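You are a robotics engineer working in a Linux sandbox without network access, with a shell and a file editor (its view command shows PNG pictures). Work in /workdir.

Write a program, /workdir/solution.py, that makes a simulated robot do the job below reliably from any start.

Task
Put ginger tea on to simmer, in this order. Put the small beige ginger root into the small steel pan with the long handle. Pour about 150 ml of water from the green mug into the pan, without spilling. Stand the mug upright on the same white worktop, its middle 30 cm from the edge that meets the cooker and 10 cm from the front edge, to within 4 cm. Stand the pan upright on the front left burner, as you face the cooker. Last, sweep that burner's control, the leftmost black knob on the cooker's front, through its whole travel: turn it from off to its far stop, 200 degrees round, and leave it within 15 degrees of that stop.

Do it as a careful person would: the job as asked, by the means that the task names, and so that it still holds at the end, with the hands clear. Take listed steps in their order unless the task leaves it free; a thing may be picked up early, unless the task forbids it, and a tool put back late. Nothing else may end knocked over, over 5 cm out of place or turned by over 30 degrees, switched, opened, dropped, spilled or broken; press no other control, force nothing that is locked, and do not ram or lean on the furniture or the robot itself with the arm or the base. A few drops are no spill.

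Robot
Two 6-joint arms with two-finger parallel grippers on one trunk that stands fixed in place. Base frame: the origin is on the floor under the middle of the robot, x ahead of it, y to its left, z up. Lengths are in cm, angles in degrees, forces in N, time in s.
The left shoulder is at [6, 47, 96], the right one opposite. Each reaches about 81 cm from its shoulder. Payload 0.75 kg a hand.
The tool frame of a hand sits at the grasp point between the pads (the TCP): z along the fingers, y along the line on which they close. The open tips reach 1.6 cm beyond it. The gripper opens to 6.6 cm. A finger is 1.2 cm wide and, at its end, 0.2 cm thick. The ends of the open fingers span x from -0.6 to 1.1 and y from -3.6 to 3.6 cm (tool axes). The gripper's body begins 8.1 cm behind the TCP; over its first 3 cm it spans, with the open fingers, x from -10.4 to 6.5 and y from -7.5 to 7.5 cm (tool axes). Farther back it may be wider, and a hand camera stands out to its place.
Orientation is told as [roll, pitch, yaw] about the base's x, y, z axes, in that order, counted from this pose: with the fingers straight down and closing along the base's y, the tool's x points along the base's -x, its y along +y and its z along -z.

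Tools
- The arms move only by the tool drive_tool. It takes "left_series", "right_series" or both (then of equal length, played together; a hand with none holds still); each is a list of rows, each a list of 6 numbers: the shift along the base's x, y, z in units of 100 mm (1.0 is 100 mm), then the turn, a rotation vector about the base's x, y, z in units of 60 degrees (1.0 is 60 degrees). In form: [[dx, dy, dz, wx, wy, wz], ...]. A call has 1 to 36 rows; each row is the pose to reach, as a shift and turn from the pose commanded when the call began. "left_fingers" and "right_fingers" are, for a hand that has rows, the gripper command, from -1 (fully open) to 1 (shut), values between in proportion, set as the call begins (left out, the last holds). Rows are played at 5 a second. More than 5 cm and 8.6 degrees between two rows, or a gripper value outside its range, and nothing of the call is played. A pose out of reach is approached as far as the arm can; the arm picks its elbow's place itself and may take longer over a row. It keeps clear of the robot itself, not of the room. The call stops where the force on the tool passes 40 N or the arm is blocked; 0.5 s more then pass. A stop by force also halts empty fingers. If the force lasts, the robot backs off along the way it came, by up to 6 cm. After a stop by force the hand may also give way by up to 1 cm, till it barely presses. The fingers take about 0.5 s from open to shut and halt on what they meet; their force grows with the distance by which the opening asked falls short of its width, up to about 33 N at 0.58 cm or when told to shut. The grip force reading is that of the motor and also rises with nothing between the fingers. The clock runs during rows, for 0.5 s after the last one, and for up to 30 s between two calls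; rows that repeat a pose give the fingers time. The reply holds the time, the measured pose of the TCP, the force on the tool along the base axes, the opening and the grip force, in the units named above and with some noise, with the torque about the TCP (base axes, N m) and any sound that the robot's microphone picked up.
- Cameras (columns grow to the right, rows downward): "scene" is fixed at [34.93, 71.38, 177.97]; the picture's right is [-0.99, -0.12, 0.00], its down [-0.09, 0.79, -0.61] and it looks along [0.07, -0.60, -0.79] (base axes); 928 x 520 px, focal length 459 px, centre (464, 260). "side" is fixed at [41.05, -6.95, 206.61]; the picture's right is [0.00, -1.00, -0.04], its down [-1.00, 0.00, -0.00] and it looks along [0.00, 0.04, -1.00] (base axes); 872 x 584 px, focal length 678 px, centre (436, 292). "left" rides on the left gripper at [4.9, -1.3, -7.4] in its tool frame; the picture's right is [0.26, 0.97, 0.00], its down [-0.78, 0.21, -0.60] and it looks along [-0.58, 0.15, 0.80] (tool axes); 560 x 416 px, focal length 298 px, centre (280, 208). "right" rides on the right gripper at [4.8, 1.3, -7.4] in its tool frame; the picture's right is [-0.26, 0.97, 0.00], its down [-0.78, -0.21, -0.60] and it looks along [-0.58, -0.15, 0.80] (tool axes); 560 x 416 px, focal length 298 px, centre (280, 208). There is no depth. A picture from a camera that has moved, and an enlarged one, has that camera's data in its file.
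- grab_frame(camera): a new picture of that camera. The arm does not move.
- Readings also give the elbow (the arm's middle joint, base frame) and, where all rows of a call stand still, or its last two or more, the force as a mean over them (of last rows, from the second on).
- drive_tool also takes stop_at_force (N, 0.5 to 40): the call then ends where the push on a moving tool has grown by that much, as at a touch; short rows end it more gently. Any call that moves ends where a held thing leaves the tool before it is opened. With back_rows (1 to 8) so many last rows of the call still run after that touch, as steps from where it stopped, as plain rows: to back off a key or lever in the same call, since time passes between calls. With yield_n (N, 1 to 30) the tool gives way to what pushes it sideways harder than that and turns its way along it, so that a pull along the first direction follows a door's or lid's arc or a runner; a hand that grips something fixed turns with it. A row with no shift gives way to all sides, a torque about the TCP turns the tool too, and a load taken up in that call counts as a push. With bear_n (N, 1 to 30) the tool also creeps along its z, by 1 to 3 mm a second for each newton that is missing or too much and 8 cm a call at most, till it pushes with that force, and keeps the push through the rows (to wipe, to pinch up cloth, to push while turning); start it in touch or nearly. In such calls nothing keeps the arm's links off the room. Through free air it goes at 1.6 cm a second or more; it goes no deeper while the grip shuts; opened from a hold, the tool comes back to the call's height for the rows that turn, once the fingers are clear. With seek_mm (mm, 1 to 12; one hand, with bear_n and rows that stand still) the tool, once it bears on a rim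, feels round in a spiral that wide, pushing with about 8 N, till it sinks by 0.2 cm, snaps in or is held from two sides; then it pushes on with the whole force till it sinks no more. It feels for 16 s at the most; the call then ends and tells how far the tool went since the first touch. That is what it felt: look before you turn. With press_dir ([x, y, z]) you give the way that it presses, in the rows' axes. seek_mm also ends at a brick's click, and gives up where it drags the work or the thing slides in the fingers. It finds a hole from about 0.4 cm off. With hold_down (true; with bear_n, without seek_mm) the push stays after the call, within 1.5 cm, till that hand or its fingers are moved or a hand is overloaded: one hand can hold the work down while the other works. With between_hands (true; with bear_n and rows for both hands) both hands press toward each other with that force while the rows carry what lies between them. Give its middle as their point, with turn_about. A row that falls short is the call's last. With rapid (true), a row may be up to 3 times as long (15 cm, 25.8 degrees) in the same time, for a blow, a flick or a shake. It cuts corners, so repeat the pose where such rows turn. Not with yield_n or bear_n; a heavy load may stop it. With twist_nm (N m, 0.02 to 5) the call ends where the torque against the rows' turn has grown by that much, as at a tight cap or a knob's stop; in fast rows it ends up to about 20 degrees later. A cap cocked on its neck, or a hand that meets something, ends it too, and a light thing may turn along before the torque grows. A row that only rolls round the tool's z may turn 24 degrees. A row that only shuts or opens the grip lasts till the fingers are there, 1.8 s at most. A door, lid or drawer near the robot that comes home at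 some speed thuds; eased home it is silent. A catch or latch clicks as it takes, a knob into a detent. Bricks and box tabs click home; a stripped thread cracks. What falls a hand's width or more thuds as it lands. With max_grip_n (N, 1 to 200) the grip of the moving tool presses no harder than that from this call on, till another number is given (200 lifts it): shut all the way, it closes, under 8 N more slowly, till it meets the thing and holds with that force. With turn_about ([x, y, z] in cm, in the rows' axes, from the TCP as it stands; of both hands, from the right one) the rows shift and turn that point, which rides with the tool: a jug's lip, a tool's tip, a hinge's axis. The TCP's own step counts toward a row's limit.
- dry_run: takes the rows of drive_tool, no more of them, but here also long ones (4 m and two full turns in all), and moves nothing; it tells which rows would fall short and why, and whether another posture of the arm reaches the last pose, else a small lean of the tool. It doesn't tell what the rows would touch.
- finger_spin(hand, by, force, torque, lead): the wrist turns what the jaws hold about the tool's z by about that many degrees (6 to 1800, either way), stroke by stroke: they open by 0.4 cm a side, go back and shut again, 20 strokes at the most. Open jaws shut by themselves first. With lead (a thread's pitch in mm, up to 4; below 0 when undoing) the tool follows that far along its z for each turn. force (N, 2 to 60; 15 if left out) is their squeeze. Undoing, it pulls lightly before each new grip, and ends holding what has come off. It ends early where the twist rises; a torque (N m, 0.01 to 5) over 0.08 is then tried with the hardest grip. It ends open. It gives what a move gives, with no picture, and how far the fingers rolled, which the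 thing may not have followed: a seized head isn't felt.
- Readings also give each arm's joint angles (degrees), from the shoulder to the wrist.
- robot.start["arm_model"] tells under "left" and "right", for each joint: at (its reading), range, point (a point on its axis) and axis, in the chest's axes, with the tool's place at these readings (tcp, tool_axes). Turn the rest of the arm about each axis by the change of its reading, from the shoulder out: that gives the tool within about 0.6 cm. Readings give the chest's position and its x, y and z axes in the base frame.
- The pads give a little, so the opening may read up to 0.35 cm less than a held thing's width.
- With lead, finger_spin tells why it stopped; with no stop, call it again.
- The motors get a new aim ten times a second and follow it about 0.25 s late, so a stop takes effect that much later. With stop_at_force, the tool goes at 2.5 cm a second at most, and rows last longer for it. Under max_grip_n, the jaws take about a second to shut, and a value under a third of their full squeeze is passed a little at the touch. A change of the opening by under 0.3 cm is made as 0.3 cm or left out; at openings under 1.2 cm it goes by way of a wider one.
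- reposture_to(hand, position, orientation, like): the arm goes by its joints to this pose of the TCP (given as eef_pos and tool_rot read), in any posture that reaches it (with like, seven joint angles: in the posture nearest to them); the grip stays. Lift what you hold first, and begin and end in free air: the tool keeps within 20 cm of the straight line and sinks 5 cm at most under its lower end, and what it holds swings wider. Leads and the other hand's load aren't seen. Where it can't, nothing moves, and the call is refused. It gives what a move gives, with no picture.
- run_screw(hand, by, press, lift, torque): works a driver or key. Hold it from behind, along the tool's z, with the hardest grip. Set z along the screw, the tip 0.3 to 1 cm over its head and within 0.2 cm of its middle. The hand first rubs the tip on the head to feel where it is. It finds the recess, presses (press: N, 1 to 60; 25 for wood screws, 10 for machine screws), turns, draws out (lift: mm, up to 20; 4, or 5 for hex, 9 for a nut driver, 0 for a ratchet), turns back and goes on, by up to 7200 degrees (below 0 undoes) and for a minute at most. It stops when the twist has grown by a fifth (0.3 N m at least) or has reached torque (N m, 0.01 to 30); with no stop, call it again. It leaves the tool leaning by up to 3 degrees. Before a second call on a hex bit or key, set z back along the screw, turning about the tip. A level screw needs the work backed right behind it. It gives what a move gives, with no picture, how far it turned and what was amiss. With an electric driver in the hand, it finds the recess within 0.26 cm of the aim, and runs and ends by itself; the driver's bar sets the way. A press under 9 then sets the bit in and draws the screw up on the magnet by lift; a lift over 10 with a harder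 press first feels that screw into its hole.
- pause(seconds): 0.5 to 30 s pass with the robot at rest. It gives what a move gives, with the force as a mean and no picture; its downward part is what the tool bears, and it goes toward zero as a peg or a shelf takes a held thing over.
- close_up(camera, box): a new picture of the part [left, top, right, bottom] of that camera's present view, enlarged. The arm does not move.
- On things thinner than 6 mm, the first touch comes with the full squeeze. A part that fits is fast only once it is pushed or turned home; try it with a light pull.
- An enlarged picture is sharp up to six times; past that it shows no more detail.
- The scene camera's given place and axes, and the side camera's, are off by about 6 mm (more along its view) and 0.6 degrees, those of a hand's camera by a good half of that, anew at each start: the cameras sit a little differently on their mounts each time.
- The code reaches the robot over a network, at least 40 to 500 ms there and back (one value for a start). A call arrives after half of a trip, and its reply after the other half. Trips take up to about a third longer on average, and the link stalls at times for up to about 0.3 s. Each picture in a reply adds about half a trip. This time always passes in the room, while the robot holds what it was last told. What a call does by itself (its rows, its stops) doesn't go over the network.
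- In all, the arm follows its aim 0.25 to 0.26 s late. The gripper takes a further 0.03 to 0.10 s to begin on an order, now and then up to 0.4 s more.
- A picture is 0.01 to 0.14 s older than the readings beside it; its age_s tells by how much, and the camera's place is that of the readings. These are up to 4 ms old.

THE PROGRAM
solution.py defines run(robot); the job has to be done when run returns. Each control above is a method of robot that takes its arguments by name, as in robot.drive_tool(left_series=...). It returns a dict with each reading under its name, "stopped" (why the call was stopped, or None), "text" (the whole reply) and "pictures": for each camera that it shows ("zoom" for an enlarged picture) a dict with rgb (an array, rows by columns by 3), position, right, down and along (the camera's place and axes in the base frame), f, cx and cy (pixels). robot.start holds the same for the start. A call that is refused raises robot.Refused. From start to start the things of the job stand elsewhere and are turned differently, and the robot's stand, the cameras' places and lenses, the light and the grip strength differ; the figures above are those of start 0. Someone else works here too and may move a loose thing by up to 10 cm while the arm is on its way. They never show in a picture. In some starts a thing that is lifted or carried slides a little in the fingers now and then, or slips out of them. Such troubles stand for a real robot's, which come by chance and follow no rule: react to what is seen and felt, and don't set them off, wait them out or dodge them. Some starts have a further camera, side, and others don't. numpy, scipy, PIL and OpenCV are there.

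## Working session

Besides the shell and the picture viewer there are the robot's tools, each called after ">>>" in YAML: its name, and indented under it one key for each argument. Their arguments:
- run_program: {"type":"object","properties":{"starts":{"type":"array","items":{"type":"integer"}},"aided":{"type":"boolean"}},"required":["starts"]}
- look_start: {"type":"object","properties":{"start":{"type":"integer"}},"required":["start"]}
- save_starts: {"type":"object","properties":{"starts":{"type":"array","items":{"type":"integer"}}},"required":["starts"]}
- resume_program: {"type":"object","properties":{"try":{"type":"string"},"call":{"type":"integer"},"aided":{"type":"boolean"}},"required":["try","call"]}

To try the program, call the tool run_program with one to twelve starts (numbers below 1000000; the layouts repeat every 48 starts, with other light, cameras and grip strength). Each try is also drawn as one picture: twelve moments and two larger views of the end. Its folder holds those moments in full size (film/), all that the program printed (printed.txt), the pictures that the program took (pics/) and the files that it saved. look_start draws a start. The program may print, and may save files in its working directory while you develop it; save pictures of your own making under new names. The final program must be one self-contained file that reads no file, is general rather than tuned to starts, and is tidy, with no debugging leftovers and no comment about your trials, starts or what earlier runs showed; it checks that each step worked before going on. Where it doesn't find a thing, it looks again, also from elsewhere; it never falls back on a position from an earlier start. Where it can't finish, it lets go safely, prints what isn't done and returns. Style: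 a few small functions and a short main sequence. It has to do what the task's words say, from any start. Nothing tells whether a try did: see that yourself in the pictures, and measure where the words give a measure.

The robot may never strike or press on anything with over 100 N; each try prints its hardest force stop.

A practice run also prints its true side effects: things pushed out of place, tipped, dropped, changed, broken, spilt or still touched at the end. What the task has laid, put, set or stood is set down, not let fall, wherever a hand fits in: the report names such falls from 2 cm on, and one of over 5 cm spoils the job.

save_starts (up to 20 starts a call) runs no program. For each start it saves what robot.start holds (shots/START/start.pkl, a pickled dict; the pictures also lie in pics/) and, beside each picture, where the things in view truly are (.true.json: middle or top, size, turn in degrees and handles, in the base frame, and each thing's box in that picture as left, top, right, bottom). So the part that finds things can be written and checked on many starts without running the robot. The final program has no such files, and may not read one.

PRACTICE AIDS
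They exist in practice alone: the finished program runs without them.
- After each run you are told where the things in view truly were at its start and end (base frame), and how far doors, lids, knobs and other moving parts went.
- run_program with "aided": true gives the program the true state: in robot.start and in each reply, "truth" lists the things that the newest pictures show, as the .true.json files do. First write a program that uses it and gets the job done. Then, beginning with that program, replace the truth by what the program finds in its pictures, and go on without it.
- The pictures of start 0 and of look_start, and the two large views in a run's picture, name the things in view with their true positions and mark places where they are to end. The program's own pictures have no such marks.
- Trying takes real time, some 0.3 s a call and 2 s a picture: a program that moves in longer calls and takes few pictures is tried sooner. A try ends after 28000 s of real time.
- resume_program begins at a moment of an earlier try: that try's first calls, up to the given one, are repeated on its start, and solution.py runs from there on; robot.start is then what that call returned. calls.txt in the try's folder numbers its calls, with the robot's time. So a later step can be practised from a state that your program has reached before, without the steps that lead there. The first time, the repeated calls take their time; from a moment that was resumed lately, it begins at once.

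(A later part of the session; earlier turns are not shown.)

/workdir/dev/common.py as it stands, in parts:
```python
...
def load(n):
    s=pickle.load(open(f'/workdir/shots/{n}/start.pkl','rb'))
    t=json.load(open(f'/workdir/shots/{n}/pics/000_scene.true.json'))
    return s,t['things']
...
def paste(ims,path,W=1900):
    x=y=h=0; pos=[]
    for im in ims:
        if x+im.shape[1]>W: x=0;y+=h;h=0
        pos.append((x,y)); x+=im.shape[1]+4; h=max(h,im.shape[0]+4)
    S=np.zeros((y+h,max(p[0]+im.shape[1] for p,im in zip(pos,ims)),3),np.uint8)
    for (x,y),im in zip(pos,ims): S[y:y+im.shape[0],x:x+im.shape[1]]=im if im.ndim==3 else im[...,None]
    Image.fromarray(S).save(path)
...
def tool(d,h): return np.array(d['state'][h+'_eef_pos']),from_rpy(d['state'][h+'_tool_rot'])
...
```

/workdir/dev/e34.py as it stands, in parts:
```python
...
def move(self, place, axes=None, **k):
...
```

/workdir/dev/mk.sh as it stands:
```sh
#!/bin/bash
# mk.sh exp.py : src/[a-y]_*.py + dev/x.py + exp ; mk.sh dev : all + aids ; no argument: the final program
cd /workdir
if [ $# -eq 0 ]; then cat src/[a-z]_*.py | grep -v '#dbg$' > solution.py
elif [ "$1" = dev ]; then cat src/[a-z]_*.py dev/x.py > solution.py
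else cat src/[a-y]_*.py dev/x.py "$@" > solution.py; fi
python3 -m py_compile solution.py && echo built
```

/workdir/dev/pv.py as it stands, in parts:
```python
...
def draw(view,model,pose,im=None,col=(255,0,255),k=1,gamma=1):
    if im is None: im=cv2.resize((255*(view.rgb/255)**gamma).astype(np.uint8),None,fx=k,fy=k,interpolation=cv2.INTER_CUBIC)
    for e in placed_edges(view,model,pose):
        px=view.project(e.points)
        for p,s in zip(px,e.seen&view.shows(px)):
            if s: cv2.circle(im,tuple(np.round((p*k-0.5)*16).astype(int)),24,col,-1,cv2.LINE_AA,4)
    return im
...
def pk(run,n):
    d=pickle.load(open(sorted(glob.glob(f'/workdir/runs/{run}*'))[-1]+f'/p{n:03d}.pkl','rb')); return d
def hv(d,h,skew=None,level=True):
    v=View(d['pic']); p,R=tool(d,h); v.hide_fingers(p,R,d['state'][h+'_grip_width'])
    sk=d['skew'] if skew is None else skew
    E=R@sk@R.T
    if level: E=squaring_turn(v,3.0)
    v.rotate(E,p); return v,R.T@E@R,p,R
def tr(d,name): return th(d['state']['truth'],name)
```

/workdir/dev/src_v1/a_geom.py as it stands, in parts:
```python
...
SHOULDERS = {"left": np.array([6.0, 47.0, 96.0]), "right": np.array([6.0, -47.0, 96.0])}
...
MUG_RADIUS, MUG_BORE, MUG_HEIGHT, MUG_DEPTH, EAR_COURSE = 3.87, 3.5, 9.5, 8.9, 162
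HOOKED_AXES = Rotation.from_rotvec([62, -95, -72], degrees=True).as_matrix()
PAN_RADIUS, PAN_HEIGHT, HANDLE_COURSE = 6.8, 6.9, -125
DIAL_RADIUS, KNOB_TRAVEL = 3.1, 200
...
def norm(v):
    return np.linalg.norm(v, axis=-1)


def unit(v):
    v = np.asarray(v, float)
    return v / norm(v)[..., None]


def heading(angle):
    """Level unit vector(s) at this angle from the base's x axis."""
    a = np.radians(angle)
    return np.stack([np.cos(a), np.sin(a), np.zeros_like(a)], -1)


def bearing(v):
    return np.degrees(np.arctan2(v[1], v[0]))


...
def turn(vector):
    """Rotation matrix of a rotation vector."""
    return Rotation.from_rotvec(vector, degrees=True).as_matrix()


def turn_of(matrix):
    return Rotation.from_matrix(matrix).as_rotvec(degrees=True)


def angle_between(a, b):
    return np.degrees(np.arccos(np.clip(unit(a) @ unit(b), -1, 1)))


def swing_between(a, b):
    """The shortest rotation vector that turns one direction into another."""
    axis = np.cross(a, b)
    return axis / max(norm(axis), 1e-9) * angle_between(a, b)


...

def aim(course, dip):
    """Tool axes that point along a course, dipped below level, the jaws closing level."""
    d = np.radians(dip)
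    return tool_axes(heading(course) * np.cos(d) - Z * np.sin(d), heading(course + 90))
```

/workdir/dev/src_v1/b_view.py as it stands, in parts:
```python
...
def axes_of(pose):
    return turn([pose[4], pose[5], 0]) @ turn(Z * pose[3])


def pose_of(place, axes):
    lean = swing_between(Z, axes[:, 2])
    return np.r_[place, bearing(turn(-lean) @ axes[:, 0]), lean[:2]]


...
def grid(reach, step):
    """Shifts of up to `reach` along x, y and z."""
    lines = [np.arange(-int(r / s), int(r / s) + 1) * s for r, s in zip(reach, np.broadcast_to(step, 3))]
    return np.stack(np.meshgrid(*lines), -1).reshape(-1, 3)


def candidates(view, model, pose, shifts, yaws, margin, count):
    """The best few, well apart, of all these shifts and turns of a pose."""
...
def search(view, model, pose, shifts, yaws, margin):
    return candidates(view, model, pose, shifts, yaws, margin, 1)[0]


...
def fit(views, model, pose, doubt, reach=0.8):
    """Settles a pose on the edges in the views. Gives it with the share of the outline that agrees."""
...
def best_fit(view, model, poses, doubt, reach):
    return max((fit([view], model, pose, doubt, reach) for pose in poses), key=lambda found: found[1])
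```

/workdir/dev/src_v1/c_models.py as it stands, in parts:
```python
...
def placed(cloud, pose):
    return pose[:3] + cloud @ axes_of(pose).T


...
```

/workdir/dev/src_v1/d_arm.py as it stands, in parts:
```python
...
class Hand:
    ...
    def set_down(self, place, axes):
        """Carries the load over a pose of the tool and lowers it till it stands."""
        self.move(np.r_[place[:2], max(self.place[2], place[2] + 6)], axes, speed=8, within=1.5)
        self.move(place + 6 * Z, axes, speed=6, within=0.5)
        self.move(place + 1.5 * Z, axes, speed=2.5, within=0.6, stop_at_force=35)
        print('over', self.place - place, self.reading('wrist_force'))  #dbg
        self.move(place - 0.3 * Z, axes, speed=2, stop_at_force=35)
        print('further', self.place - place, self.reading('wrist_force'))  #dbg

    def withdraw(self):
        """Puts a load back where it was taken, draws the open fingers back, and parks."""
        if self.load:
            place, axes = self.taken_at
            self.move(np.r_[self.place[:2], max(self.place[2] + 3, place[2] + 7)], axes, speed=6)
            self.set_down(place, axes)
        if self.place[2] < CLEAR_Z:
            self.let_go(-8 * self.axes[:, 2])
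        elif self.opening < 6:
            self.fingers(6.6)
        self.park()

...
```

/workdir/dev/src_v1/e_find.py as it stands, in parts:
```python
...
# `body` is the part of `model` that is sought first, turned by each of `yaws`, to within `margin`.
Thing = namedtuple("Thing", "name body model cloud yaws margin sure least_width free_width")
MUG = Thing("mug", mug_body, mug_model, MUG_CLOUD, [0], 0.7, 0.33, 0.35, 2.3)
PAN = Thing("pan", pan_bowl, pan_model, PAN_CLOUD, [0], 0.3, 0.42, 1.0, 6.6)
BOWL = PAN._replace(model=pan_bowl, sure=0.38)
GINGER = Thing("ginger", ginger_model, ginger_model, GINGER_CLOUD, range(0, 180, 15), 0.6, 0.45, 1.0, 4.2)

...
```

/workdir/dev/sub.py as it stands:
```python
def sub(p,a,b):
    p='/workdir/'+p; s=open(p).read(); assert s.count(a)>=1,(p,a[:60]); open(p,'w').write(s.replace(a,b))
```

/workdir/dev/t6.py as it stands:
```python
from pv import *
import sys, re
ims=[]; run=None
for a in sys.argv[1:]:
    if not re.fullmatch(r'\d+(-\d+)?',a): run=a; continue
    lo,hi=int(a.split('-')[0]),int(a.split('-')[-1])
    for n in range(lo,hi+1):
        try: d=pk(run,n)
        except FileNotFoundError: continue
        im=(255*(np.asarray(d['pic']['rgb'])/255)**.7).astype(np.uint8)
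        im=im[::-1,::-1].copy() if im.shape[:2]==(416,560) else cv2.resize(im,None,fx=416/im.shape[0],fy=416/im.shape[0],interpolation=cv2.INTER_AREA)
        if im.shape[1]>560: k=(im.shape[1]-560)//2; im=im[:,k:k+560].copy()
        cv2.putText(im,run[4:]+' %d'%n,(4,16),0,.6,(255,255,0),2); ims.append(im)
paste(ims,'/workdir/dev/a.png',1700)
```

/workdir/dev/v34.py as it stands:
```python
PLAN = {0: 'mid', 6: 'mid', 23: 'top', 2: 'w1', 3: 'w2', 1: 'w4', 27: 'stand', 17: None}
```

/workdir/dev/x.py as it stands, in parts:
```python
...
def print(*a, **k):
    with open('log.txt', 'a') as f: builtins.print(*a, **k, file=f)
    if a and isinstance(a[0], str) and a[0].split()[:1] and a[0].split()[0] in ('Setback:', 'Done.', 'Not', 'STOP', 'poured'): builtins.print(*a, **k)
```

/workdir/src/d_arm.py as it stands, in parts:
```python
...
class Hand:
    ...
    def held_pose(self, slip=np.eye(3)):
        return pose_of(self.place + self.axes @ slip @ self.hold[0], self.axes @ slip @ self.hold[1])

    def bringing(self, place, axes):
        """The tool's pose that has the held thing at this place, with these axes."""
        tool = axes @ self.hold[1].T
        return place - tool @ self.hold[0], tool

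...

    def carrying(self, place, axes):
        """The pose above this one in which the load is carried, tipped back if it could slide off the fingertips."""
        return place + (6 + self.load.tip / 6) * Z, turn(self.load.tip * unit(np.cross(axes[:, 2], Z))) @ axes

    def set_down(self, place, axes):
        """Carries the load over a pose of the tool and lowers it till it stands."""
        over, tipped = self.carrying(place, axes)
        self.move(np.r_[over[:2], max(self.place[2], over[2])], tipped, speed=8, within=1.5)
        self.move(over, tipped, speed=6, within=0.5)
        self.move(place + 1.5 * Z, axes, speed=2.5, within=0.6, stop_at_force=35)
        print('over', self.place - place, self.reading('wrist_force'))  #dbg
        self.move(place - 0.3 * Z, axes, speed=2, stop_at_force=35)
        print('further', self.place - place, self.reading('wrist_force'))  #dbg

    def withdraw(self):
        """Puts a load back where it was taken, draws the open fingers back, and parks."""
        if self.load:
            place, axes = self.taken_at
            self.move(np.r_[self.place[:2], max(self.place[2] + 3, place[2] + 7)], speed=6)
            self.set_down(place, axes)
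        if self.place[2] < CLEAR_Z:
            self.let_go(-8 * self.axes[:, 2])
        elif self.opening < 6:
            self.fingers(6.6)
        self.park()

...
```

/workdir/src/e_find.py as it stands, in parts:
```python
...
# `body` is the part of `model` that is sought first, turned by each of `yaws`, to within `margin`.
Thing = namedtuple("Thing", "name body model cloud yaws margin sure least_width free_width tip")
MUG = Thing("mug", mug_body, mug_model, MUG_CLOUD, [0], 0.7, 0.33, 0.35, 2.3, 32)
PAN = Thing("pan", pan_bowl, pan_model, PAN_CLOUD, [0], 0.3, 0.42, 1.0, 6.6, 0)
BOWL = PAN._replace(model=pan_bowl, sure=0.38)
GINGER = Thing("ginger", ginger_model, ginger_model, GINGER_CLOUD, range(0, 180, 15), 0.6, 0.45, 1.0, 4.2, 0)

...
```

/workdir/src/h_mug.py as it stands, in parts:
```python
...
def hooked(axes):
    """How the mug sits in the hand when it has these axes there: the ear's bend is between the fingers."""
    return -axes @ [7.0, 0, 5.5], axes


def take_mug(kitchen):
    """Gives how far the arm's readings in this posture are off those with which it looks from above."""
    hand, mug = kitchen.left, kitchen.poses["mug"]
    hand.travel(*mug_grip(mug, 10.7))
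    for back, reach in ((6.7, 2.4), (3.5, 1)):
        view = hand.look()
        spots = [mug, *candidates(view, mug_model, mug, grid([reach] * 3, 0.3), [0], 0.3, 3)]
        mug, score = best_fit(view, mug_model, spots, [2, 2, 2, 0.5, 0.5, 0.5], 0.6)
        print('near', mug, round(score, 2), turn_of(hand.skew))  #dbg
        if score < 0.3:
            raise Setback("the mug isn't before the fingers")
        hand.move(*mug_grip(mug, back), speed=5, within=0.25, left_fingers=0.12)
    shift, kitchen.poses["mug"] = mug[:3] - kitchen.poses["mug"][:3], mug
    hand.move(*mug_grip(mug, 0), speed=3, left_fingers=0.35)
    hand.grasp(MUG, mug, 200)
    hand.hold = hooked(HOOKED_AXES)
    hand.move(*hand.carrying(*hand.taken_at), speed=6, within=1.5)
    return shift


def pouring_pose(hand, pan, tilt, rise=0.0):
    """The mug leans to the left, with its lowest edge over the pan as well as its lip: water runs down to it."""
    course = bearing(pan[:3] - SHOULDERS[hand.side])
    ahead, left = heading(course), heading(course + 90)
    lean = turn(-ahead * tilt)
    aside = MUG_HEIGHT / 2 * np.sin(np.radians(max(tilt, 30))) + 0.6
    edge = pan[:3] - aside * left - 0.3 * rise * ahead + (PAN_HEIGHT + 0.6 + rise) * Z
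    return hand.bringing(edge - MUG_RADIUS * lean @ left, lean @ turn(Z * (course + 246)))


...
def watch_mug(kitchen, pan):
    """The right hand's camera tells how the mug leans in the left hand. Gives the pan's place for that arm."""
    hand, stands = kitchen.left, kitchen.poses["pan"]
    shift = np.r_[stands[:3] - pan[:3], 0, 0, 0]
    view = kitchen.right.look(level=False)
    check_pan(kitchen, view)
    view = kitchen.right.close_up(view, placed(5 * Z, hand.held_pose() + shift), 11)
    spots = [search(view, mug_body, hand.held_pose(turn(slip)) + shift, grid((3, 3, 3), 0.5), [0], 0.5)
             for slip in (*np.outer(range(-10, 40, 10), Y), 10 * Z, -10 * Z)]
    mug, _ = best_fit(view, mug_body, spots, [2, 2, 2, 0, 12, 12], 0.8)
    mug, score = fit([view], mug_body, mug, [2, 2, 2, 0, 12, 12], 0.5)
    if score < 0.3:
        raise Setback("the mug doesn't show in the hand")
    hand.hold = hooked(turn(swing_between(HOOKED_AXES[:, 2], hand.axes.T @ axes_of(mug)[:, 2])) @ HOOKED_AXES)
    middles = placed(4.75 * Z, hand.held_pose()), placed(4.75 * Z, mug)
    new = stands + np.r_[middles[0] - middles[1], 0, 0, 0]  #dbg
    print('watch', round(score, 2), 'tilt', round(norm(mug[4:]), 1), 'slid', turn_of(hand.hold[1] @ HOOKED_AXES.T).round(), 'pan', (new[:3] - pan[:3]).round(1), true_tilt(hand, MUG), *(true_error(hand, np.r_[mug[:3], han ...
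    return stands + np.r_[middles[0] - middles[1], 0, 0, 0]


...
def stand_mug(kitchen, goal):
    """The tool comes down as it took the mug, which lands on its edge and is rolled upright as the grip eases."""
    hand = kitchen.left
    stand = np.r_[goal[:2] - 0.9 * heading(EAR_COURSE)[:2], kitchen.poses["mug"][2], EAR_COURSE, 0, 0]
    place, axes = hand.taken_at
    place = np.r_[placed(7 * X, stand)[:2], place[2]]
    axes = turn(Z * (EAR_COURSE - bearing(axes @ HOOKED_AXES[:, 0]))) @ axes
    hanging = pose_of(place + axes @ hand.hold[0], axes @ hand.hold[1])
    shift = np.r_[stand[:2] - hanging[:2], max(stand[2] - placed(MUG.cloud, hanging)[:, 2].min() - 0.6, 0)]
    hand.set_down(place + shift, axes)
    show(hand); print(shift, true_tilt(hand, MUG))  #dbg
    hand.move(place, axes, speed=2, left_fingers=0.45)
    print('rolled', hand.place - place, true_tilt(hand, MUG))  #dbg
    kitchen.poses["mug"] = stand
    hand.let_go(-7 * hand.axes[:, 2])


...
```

View /workdir/dev/a.png

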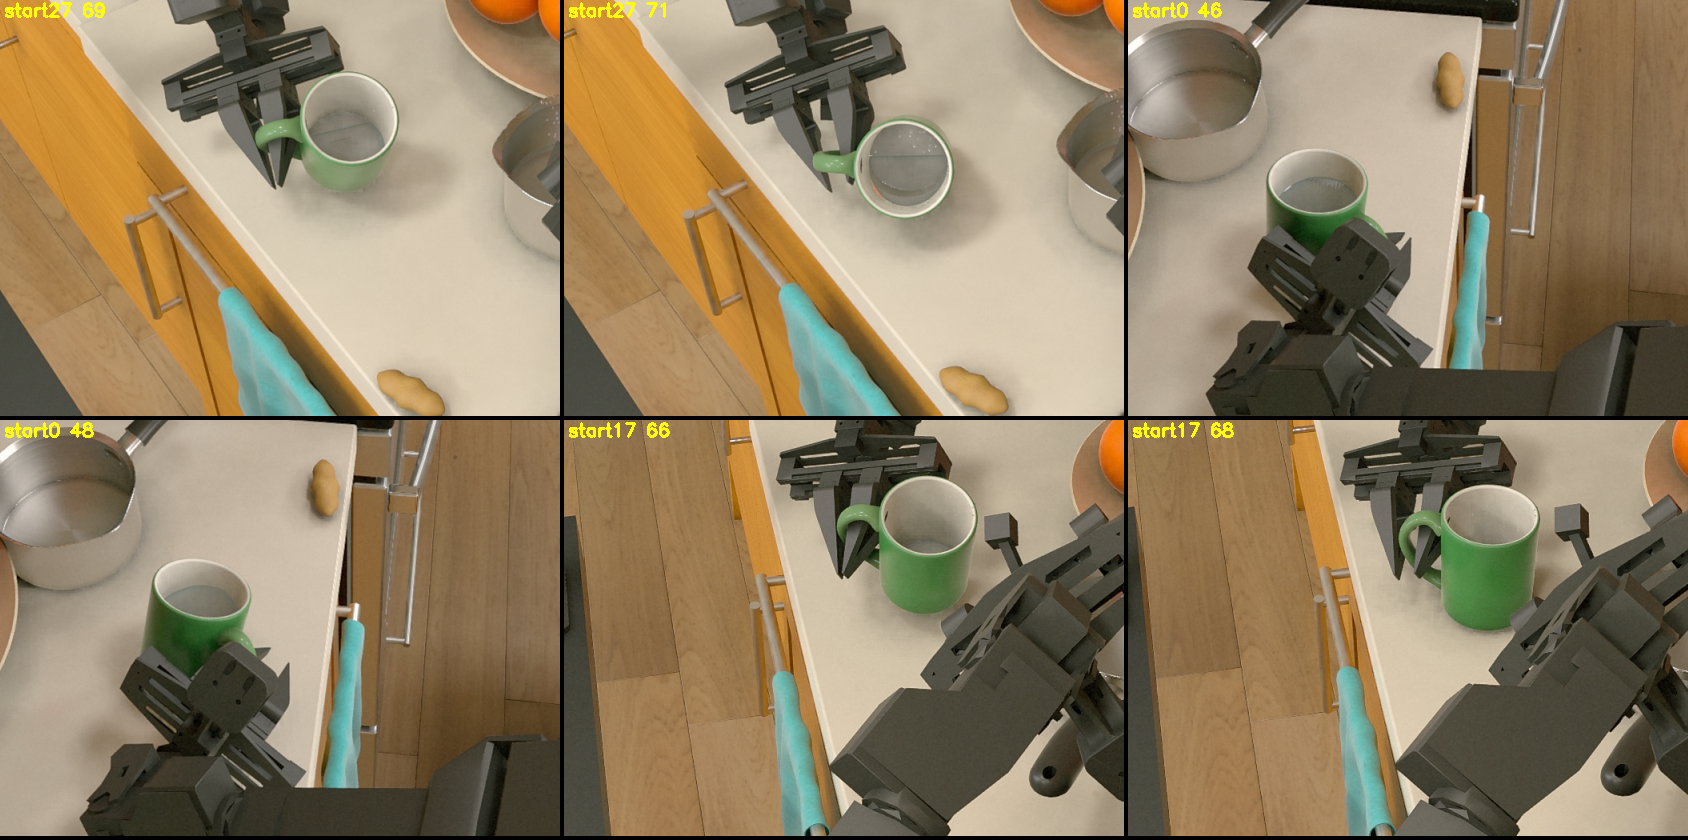

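```bash
cd /workdir/runs && for d in 058_start* 049_start*; do echo -n "$d "; grep -B3 "^rolled" $d/log.txt | grep -v "^ t" | head -4 | tr '\n' ' ' | cut -c1-200; echo; done
```

```text
058_start102 further [-0.03  0.03 -0.26] [ 1.8 -1.2  2.4] [-0.5  -1.14  1.68]  rolled [ 0.07 -0.26  0.4 ]  

058_start104 further [ 0.04 -0.05 -0.37] [2.8 0.7 2.3] [-0.57 -0.92  1.21]  rolled [-0.22 -0.25  0.16]  

058_start109 further [-0.07 -0.02 -0.33] [ 3.4 -0.7  2.6] [-0.51 -0.63  0.61]  rolled [-0.25 -0.12  0.  ]  

058_start114 further [-0.02  0.11 -0.23] [2.6 1.5 4.8] [-0.7  -0.83  0.4 ]  rolled [-0.34 -0.27 -0.11]  

058_start116 further [ 0.05  0.   -0.24] [1.8 0.5 2.6] [-0.23 -1.19  1.77]  rolled [-0.05 -0.21  0.16]  

058_start119 further [-0.03 -0.01 -0.25] [1.8 0.4 3.3] [ 0.13 -1.23  1.78]  rolled [ 0.07 -0.15  0.18]  

058_start121 further [ 0.05  0.12 -0.32] [1.3 0.9 2. ] [-0.24 -1.    1.61]  rolled [ 0.01 -0.27  0.35]  

058_start133 further [ 0.05 -0.06 -0.28] [1.5 0.2 3.2] [-0.44 -0.74  1.08]  rolled [-0.05 -0.08  0.1 ]  

058_start135 further [-0.04  0.   -0.24] [3.4 1.1 2.8] [-0.   -0.61  1.3 ]  rolled [ 0.05 -0.2   0.23]  

058_start139 further [-0.03  0.02 -0.32] [ 1.4 -0.2  3.4] [-0.7  -0.81  1.11]  rolled [-0.22 -0.17  0.07]  

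058_start143 further [ 0.01  0.07 -0.32] [ 2.3 -0.6  2.7] [-0.61 -0.48  0.56]  rolled [-0.22 -0.13 -0.04]  

058_start98 further [ 0.01 -0.06 -0.16] [ 0.8 -0.6  2.6] [-0.78 -0.3   0.7 ]  rolled [-0.18 -0.1   0.  ]  

049_start59 further [-0.03 -0.09 -0.2 ] [ 2.1 -0.6  2.3] [ 0.02 -0.51  1.43]  rolled [ 0.05 -0.12  0.25]  

049_start60 further [-0.08 -0.02 -0.14] [ 3.8 -1.4  3.1] [-0.17 -0.64  1.08]  rolled [-0.04 -0.09  0.04]  -- 

049_start68 further [-0.07 -0.06 -0.25] [ 2.  -0.2  1.8] [-0.01 -0.62  0.98]  rolled [ 0.11 -0.16  0.16]  

049_start73 further [ 0.03 -0.06 -0.37] [2.7 0.3 1.7] [-0.2  -0.84  1.81]  rolled [ 0.1  -0.23  0.45]  

049_start78 further [-0.1  -0.03 -0.35] [ 4.2 -1.2  2.1] [-0.27 -0.82  1.23]  rolled [-0.06 -0.09  0.18]  

049_start79 further [ 0.01 -0.05 -0.29] [2.2 0.7 1.8] [ 0.04 -1.32  1.98]  rolled [-0.02 -0.21  0.22]  

049_start84 further [ 0.01 -0.06 -0.17] [ 4.  -0.4  2.4] [-0.46 -0.51  1.02]  rolled [-0.21 -0.07  0.01]  

049_start85 further [ 0.03  0.08 -0.36] [2.5 0.4 2.4] [-0.48 -0.71  0.97]  rolled [-0.21 -0.17  0.03]  

049_start86 further [-0.02 -0.   -0.17] [3.  0.9 2.6] [ 0.51 -0.96  2.1 ]  rolled [ 0.14 -0.19  0.17]  -- 

049_start87 further [-0.08 -0.1  -0.31] [3.2 0.9 2.3] [-0.68 -0.82  0.96]  rolled [-0.21 -0.04 -0.09]  

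049_start92 further [ 0.07 -0.07 -0.22] [2.  0.8 2.4] [-0.28 -0.28  0.84]  rolled [-0.25 -0.25  0.05]  

049_start93 further [-0.03  0.02 -0.24] [2.6 0.5 2.9] [-0.26 -0.86  1.29]  rolled [ 0.08 -0.11  0.23]  
```

```bash
cd /workdir/dev && ls ../runs/073_start0/p0[3-4]*.pkl; python3 t6.py 073_start0 34-40 073_start6 35-37 073_start17 31 32
```

```text
../runs/073_start0/p031.pkl
../runs/073_start0/p033.pkl
../runs/073_start0/p036.pkl
../runs/073_start0/p037.pkl
../runs/073_start0/p046.pkl
../runs/073_start0/p048.pkl
```

View /workdir/dev/a.png

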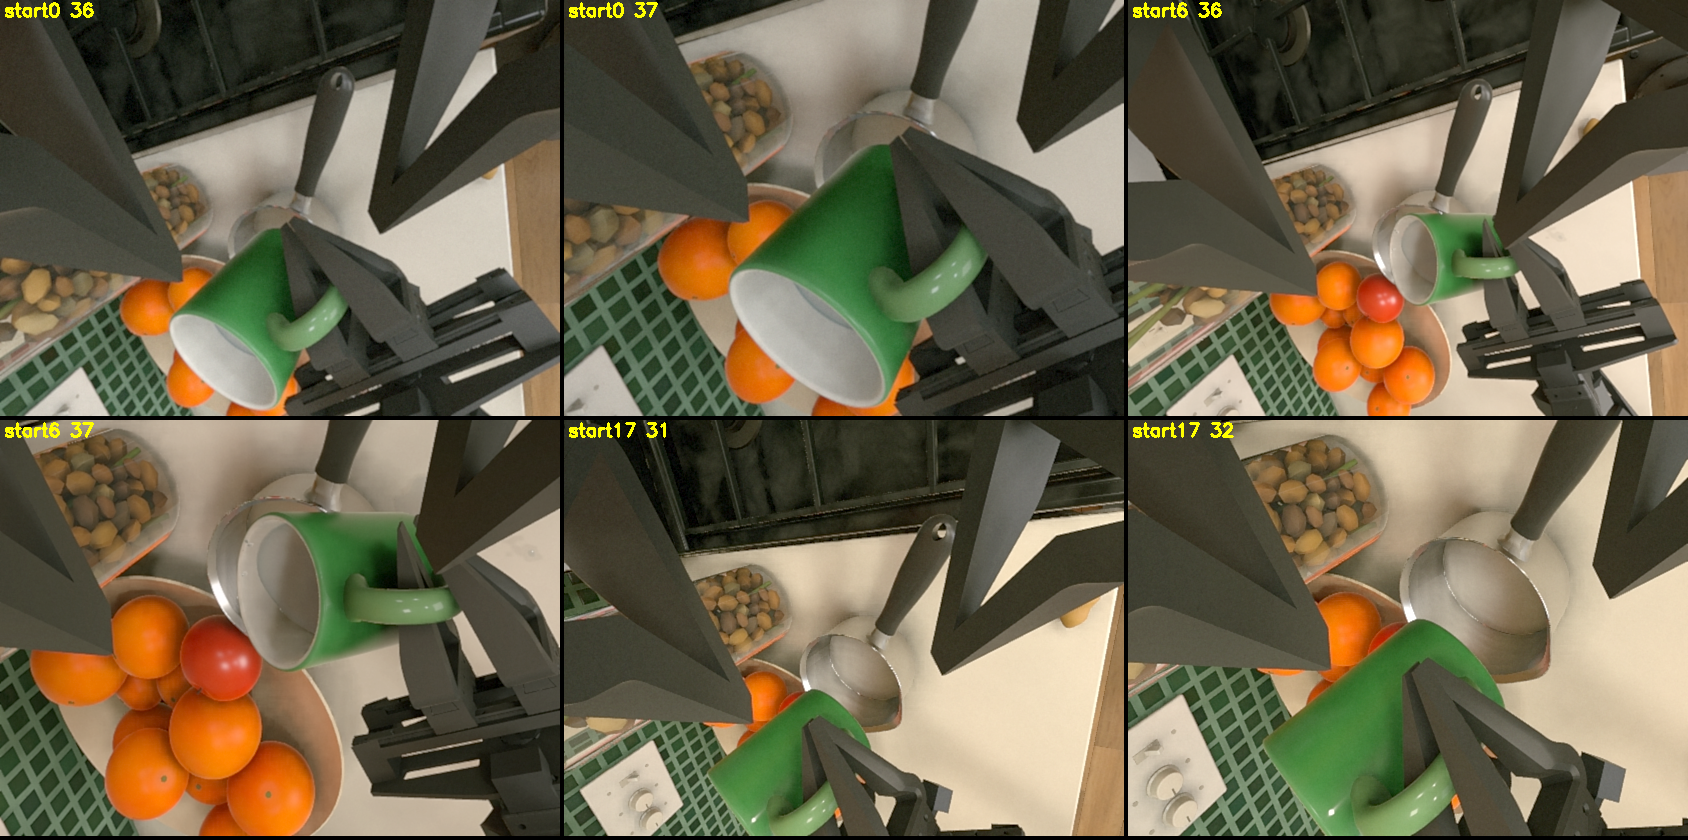

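```bash
cd /workdir/dev && cat > t36.py <<'EOF'
from pv import *
np.set_printoptions(precision=1, suppress=True, linewidth=200)
def go(run,n,ims):
    d=pk(run,n); v,sk,p,R=hv(d,'right',level=False)
    pl,Rl=tool(d,'left')
    # left skew unknown: take from an earlier left picture
    for k in range(n,0,-1):
        try: e=pk(run,k)
        except FileNotFoundError: continue
        if e['cam']=='left': break
    v0,skl,_,_=hv(e,'left'); A=Rl@skl
    hold=hooked(HOOKED_AXES)
    hp=lambda slip: pose_of(pl+A@slip@hold[0],A@slip@hold[1])
    spots=[search(v,mug_body,hp(turn(s)),grid((4,4,4),0.5),[0],0.5) for s in (*np.outer(range(-10,40,10),Y),10*Z,-10*Z)]
    for s in spots:
        m,sc=fit([v],mug_body,s,[2,2,2,0,12,12],0.8); print(round(sc,2),(m[:3]-hp(np.eye(3))[:3]),m[4:],end=' | ')
    mug,_=best_fit(v,mug_body,spots,[2,2,2,0,12,12],0.8); mug,score=fit([v],mug_body,mug,[2,2,2,0,12,12],0.5)
    print('\n',run,n,round(score,2),mug[4:],turn_of(turn(swing_between(HOOKED_AXES[:,2],A.T@axes_of(mug)[:,2]))))
    ims.append(draw(v,mug_body,mug,gamma=.7)[::-1,::-1].copy())
ims=[]
go('073_start0',37,ims); go('073_start6',37,ims); go('073_start17',32,ims)
paste(ims,'/workdir/dev/a.png',1700)
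EOF
python3 t36.py
```

```text
0.23 [ 4.6  1.9 -4.2] [-20.1   7.4] | 0.2 [ 4.5  3.8 -4.5] [-11.5   7.7] | 0.28 [-2.9  0.3  3.6] [-5.7 16.9] | 0.19 [-1.6  2.8  0.3] [ 1. 13.] | 0.23 [1.  0.1 1.5] [11.7 21.8] | 0.16 [ 4.3  4.2 -0.2] [-7.   1.7] | 0.25 [ 0.   1.4 -1.3] [-11.3  11.9] | 
 073_start0 37 0.26 [-5.9 16.7] [ 4.5 11.1 -3.4]
0.13 [ 1.1  0.5 -3.4] [-23.1  11.9] | 0.16 [ 1.4  1.5 -4.4] [-9.6 12.5] | 0.16 [ 1.   1.5 -3.7] [-4.  17.2] | 0.13 [-1.   1.2 -1.5] [12.4 15.3] | 0.4 [-2.8  2.3 -2.7] [22.5 23.7] | 0.14 [ 1.6  1.6 -4.2] [-5.7  6.5] | 0.16 [ 1.2  1.3 -4.5] [-15.3  19.3] | 
 073_start6 37 0.41 [23.4 25.2] [12.9 36.5 -2.3]
0.67 [-0.8  1.9  2. ] [-10.2  17.5] | 0.67 [-0.8  1.9  2. ] [-9.9 17.4] | 0.67 [-0.8  1.9  2. ] [-10.1  17.7] | 0.66 [-0.8  1.9  2.1] [-9.6 17.3] | 0.31 [-1.2  1.9  2.9] [-0.1 16.2] | 0.66 [-0.8  1.9  2.1] [-8.6 16.1] | 0.68 [-0.8  1.8  2. ] [-10.7  18.2] | 
 073_start17 32 0.6 [-10.3  17.9] [ 4.3  8.8 -5.8]
```

View /workdir/dev/a.png

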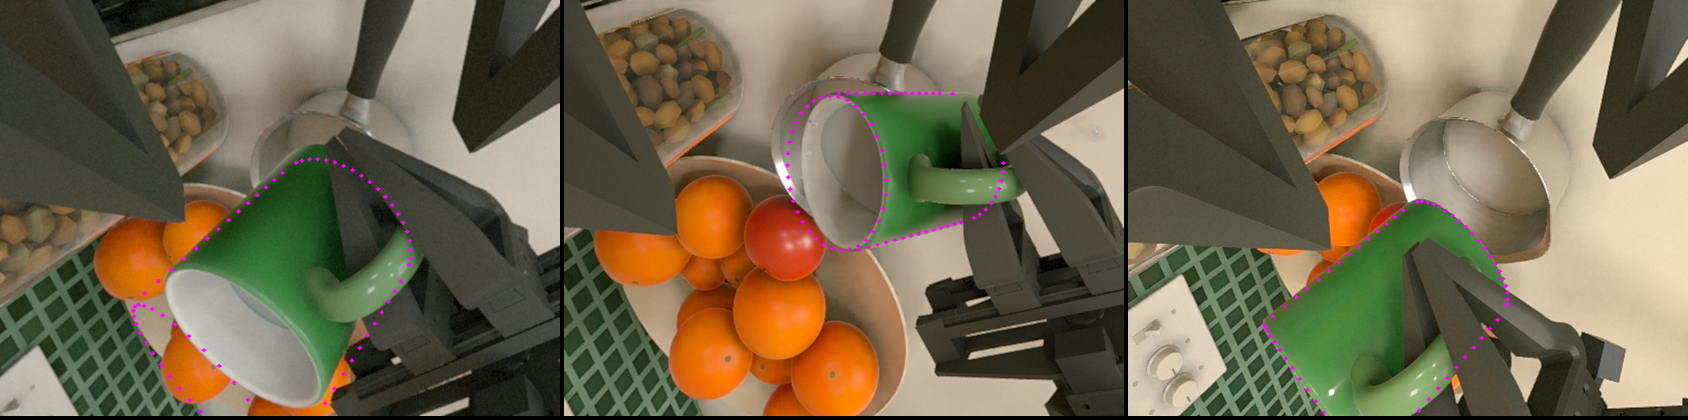

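```bash
cd /workdir/dev && cat > t37.py <<'EOF'
from pv import *
import time
np.set_printoptions(precision=1, suppress=True, linewidth=200)
def go(run,n,ims):
    d=pk(run,n); v,sk,p,R=hv(d,'right',level=False)
    pl,Rl=tool(d,'left')
    for k in range(n,0,-1):
        try: e=pk(run,k)
        except FileNotFoundError: continue
        if e['cam']=='left': break
    v0,skl,_,_=hv(e,'left'); A=Rl@skl
    hold=hooked(HOOKED_AXES)
    hp=lambda slip: pose_of(pl+A@slip@hold[0],A@slip@hold[1])
    res=[]
    for sy in range(-20,40,10):
      for sz in range(-20,21,10):
        for s in candidates(v,mug_body,hp(turn(sy*Y+sz*Z)),grid((5,5,5),0.5),[0],0.5,3):
            m,sc=fit([v],mug_body,s,[2,2,2,0,12,12],0.8); res.append((sc,sy,sz,m,s))
    res.sort(key=lambda r:-r[0])
    for sc,sy,sz,m,s in res[:8]: print(round(sc,2),sy,sz,placed(4.75*Z,m)-placed(4.75*Z,hp(np.eye(3))),m[4:],turn_of(turn(swing_between(HOOKED_AXES[:,2],A.T@axes_of(m)[:,2]))))
    print('sight',unit(m[:3]-v.eye),norm(m[:3]-v.eye), tr(d,'mug'))
    ims.append(draw(v,mug_body,res[0][3],gamma=.7)[::-1,::-1].copy())
ims=[]
go('073_start0',37,ims)
paste(ims,'/workdir/dev/a.png',1700)
EOF
python3 t37.py; grep inspect ../runs/073_start0/log.txt
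```

```text
0.44 10 -10 [-1.7 -0.2  1.2] [-5.2  9.4] [2.4 9.3 3.4]
0.36 20 20 [-1.   0.3  2.5] [ 5.  -2.8] [ 0.4 13.8 18.6]
0.34 10 20 [-1.1  0.1  2.4] [ 3.2 -2.2] [ 0.3 12.4 17.3]
0.32 20 20 [-1.2  0.1  2.5] [ 4.1 -2. ] [ 0.5 13.3 17.4]
0.31 20 10 [-2.7 -0.8  3.5] [3.4 2. ] [ 1.7 14.2 13.6]
0.31 10 10 [-2.5 -0.7  3.4] [3.3 1.5] [ 1.5 14.  14. ]
0.3 10 -20 [-1.8 -0.1  2.1] [-14.9  30.8] [  7.1   7.7 -19.6]
0.3 10 10 [ 4.3  3.5 -2.9] [-1.1  2.3] [ 0.9 10.3 11.4]
sight [ 0.5  0.5 -0.7] 33.267299631159155 {'name': 'mug', 'centre': [59.5, 3.7, 112.7], 'size': [11.6, 7.8, 9.5], 'yaw': -161.0, 'tilt': 11, 'foot_top_z': [106.7, 118.6], 'handles': [[54.6, 2.1, 114.5]]}
inspect mug [ 49.75  11.68  91.11 149.44] 0.48 [-2.71  0.81 -0.65]
inspect mug [ 49.67  11.72  91.27 148.91] 0.46 [-2.62  0.92 -0.5 ]
inspect mug [ 49.67  11.76  91.35 149.25] 0.44 [-2.77  1.05 -0.2 ]
inspect pan [  66.62    7.04   91.91 -125.31] 0.62 [-0.75 -0.74 -0.53]
```

View /workdir/dev/a.png

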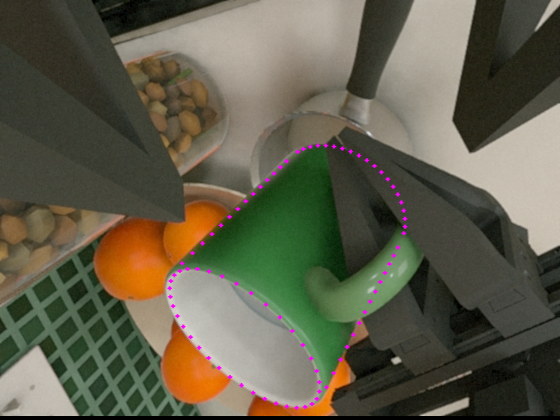

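```bash
cd /workdir/dev && cat > ed.py <<'EOF'
from sub import sub
sub('src/a_geom.py', '''def aim(course, dip):''', '''def tipped_up(axes, angle):
    return turn(angle * unit(np.cross(axes[:, 2], Z))) @ axes


def aim(course, dip):''')
sub('src/d_arm.py', '''    def carrying(self, place, axes):
        """The pose above this one in which the load is carried, tipped back if it could slide off the fingertips."""
        return place + (6 + self.load.tip / 6) * Z, turn(self.load.tip * unit(np.cross(axes[:, 2], Z))) @ axes

''', '')
sub('src/d_arm.py', '''        over, tipped = self.carrying(place, axes)
        self.move(np.r_[over[:2], max(self.place[2], over[2])], tipped, speed=8, within=1.5)
        self.move(over, tipped, speed=6, within=0.5)
''', '''        self.move(np.r_[place[:2], max(self.place[2], place[2] + 6)], axes, speed=8, within=1.5)
        self.move(place + 6 * Z, axes, speed=6, within=0.5)
''')
sub('src/d_arm.py', '''max(self.place[2] + 3, place[2] + 7)], speed=6)''', '''max(self.place[2] + 3, place[2] + 7)], axes, speed=6)''')
sub('src/e_find.py', 'least_width free_width tip")', 'least_width free_width")')
sub('src/e_find.py', '0.35, 2.3, 32)', '0.35, 2.3)')
sub('src/e_find.py', '1.0, 6.6, 0)', '1.0, 6.6)')
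sub('src/e_find.py', '1.0, 4.2, 0)', '1.0, 4.2)')
sub('src/h_mug.py', '''    hand.move(*hand.carrying(*hand.taken_at), speed=6, within=1.5)
''', '''    hand.move(hand.place + 11 * Z, tipped_up(hand.axes, CARRYING_TIP), speed=6, within=1.5)
''')
sub('src/h_mug.py', '''    """Gives how far the arm's readings in this posture are off those with which it looks from above."""
''', '''    """Scoops the mug up: with the fingers pointing up a little, its weight keeps the ear on them.

    Gives how far the arm's readings in this posture are off those with which it looks from above.
    """
''')
sub('src/a_geom.py', '''HOOKED_AXES = Rotation.from_rotvec([62, -95, -72], degrees=True).as_matrix()
''', '''HOOKED_AXES, CARRYING_TIP = Rotation.from_rotvec([62, -95, -72], degrees=True).as_matrix(), 32
''')
sub('src/h_mug.py', '''    return -axes @ [7.0, 0, 5.5], axes''', '''    return -axes @ [7.0, 0, 5.5] - Z, axes''')
sub('src/h_mug.py', '''    """The mug leans to the left, with its lowest edge over the pan as well as its lip: water runs down to it."""
    course = bearing(pan[:3] - SHOULDERS[hand.side])
    ahead, left = heading(course), heading(course + 90)
    lean = turn(-ahead * tilt)
    aside = MUG_HEIGHT / 2 * np.sin(np.radians(max(tilt, 30))) + 0.6
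    edge = pan[:3] - aside * left - 0.3 * rise * ahead + (PAN_HEIGHT + 0.6 + rise) * Z
    return hand.bringing(edge - MUG_RADIUS * lean @ left, lean @ turn(Z * (course + 246)))
''', '''    """The mug's lowest edge is over the pan as well as its lip, for water runs down to it.

    The wrist rolls to the left; a mug that has slid in the fingers leans some other way, which is left to it.
    """
    course = bearing(pan[:3] - SHOULDERS[hand.side])
    rolled = turn(-heading(course) * tilt) @ turn(Z * (course + 246)) @ HOOKED_AXES.T @ hand.hold[1]
    toward = heading(bearing(rolled[:, 2]))
    lean = turn(np.cross(Z, toward) * tilt)
    aside = MUG_HEIGHT / 2 * np.sin(np.radians(max(tilt, 30))) + 0.6
    edge = pan[:3] - aside * toward - 0.3 * rise * heading(course) + (PAN_HEIGHT + 0.6 + rise) * Z
    return hand.bringing(edge - MUG_RADIUS * lean @ toward, turn(swing_between(rolled[:, 2], lean @ Z)) @ rolled)
''')
sub('src/h_mug.py', '''    spots = [search(view, mug_body, hand.held_pose(turn(slip)) + shift, grid((3, 3, 3), 0.5), [0], 0.5)
             for slip in (*np.outer(range(-10, 40, 10), Y), 10 * Z, -10 * Z)]
''', '''    slips = [(0, pitch, roll) for pitch in range(-10, 40, 10) for roll in (-10, 0, 10)]
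    spots = [spot for slip in slips
             for spot in candidates(view, mug_body, hand.held_pose(turn(slip)) + shift, grid([3] * 3, 0.5), [0], 0.5, 3)]
''')
sub('src/h_mug.py', '''    hanging = pose_of(place + axes @ hand.hold[0], axes @ hand.hold[1])
    shift = np.r_[stand[:2] - hanging[:2], max(stand[2] - placed(MUG.cloud, hanging)[:, 2].min() - 0.6, 0)]
    hand.set_down(place + shift, axes)
''', '''    landing = tipped_up(axes, np.clip(angle_between(Z, axes @ hand.hold[1][:, 2]) - 22, 0, 14))
    hanging = pose_of(place + landing @ hand.hold[0], landing @ hand.hold[1])
    shift = np.r_[stand[:2] - hanging[:2], max(stand[2] - placed(MUG.cloud, hanging)[:, 2].min() - 0.6, 0)]
    if norm(hand.held_pose()[4:]) > 32:
        hand.move(hand.place + 4 * Z, speed=6)
    hand.move(np.r_[(place + shift)[:2], hand.place[2]], tipped_up(axes, CARRYING_TIP), speed=8)
    hand.set_down(place + shift, landing)
''')
sub('src/h_mug.py', '''    place = np.r_[placed(7 * X, stand)[:2], place[2]]
    axes = turn(Z * (EAR_COURSE - bearing(axes @ HOOKED_AXES[:, 0]))) @ axes
''', '''    axes = turn(Z * (EAR_COURSE - bearing(axes @ HOOKED_AXES[:, 0]))) @ axes
    place = np.r_[(placed(7 * X, stand) + axes[:, 2])[:2], place[2]]
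''')
EOF
python3 ed.py; sed -i 's/except Setback as e: builtins.print(.Setback., e); clear_hands(K)/except Setback as e: builtins.print("Setback", e); K.left.withdraw()/' e34.py; sed -n '/^def stand_mug/,/^def add_water/p' ../src/h_mug.py
```

```text
def stand_mug(kitchen, goal):
    """The tool comes down as it took the mug, which lands on its edge and is rolled upright as the grip eases."""
    hand = kitchen.left
    stand = np.r_[goal[:2] - 0.9 * heading(EAR_COURSE)[:2], kitchen.poses["mug"][2], EAR_COURSE, 0, 0]
    place, axes = hand.taken_at
    axes = turn(Z * (EAR_COURSE - bearing(axes @ HOOKED_AXES[:, 0]))) @ axes
    place = np.r_[(placed(7 * X, stand) + axes[:, 2])[:2], place[2]]
    landing = tipped_up(axes, np.clip(angle_between(Z, axes @ hand.hold[1][:, 2]) - 22, 0, 14))
    hanging = pose_of(place + landing @ hand.hold[0], landing @ hand.hold[1])
    shift = np.r_[stand[:2] - hanging[:2], max(stand[2] - placed(MUG.cloud, hanging)[:, 2].min() - 0.6, 0)]
    if norm(hand.held_pose()[4:]) > 32:
        hand.move(hand.place + 4 * Z, speed=6)
    hand.move(np.r_[(place + shift)[:2], hand.place[2]], tipped_up(axes, CARRYING_TIP), speed=8)
    hand.set_down(place + shift, landing)
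    show(hand); print(shift, true_tilt(hand, MUG))  #dbg
    hand.move(place, axes, speed=2, left_fingers=0.45)
    print('rolled', hand.place - place, true_tilt(hand, MUG))  #dbg
    kitchen.poses["mug"] = stand
    hand.let_go(-7 * hand.axes[:, 2])


def add_water(kitchen):
```

```bash
cd /workdir/dev && ./mk.sh dev/ids.py dev/e34.py dev/v34.py
```

```text
built
```

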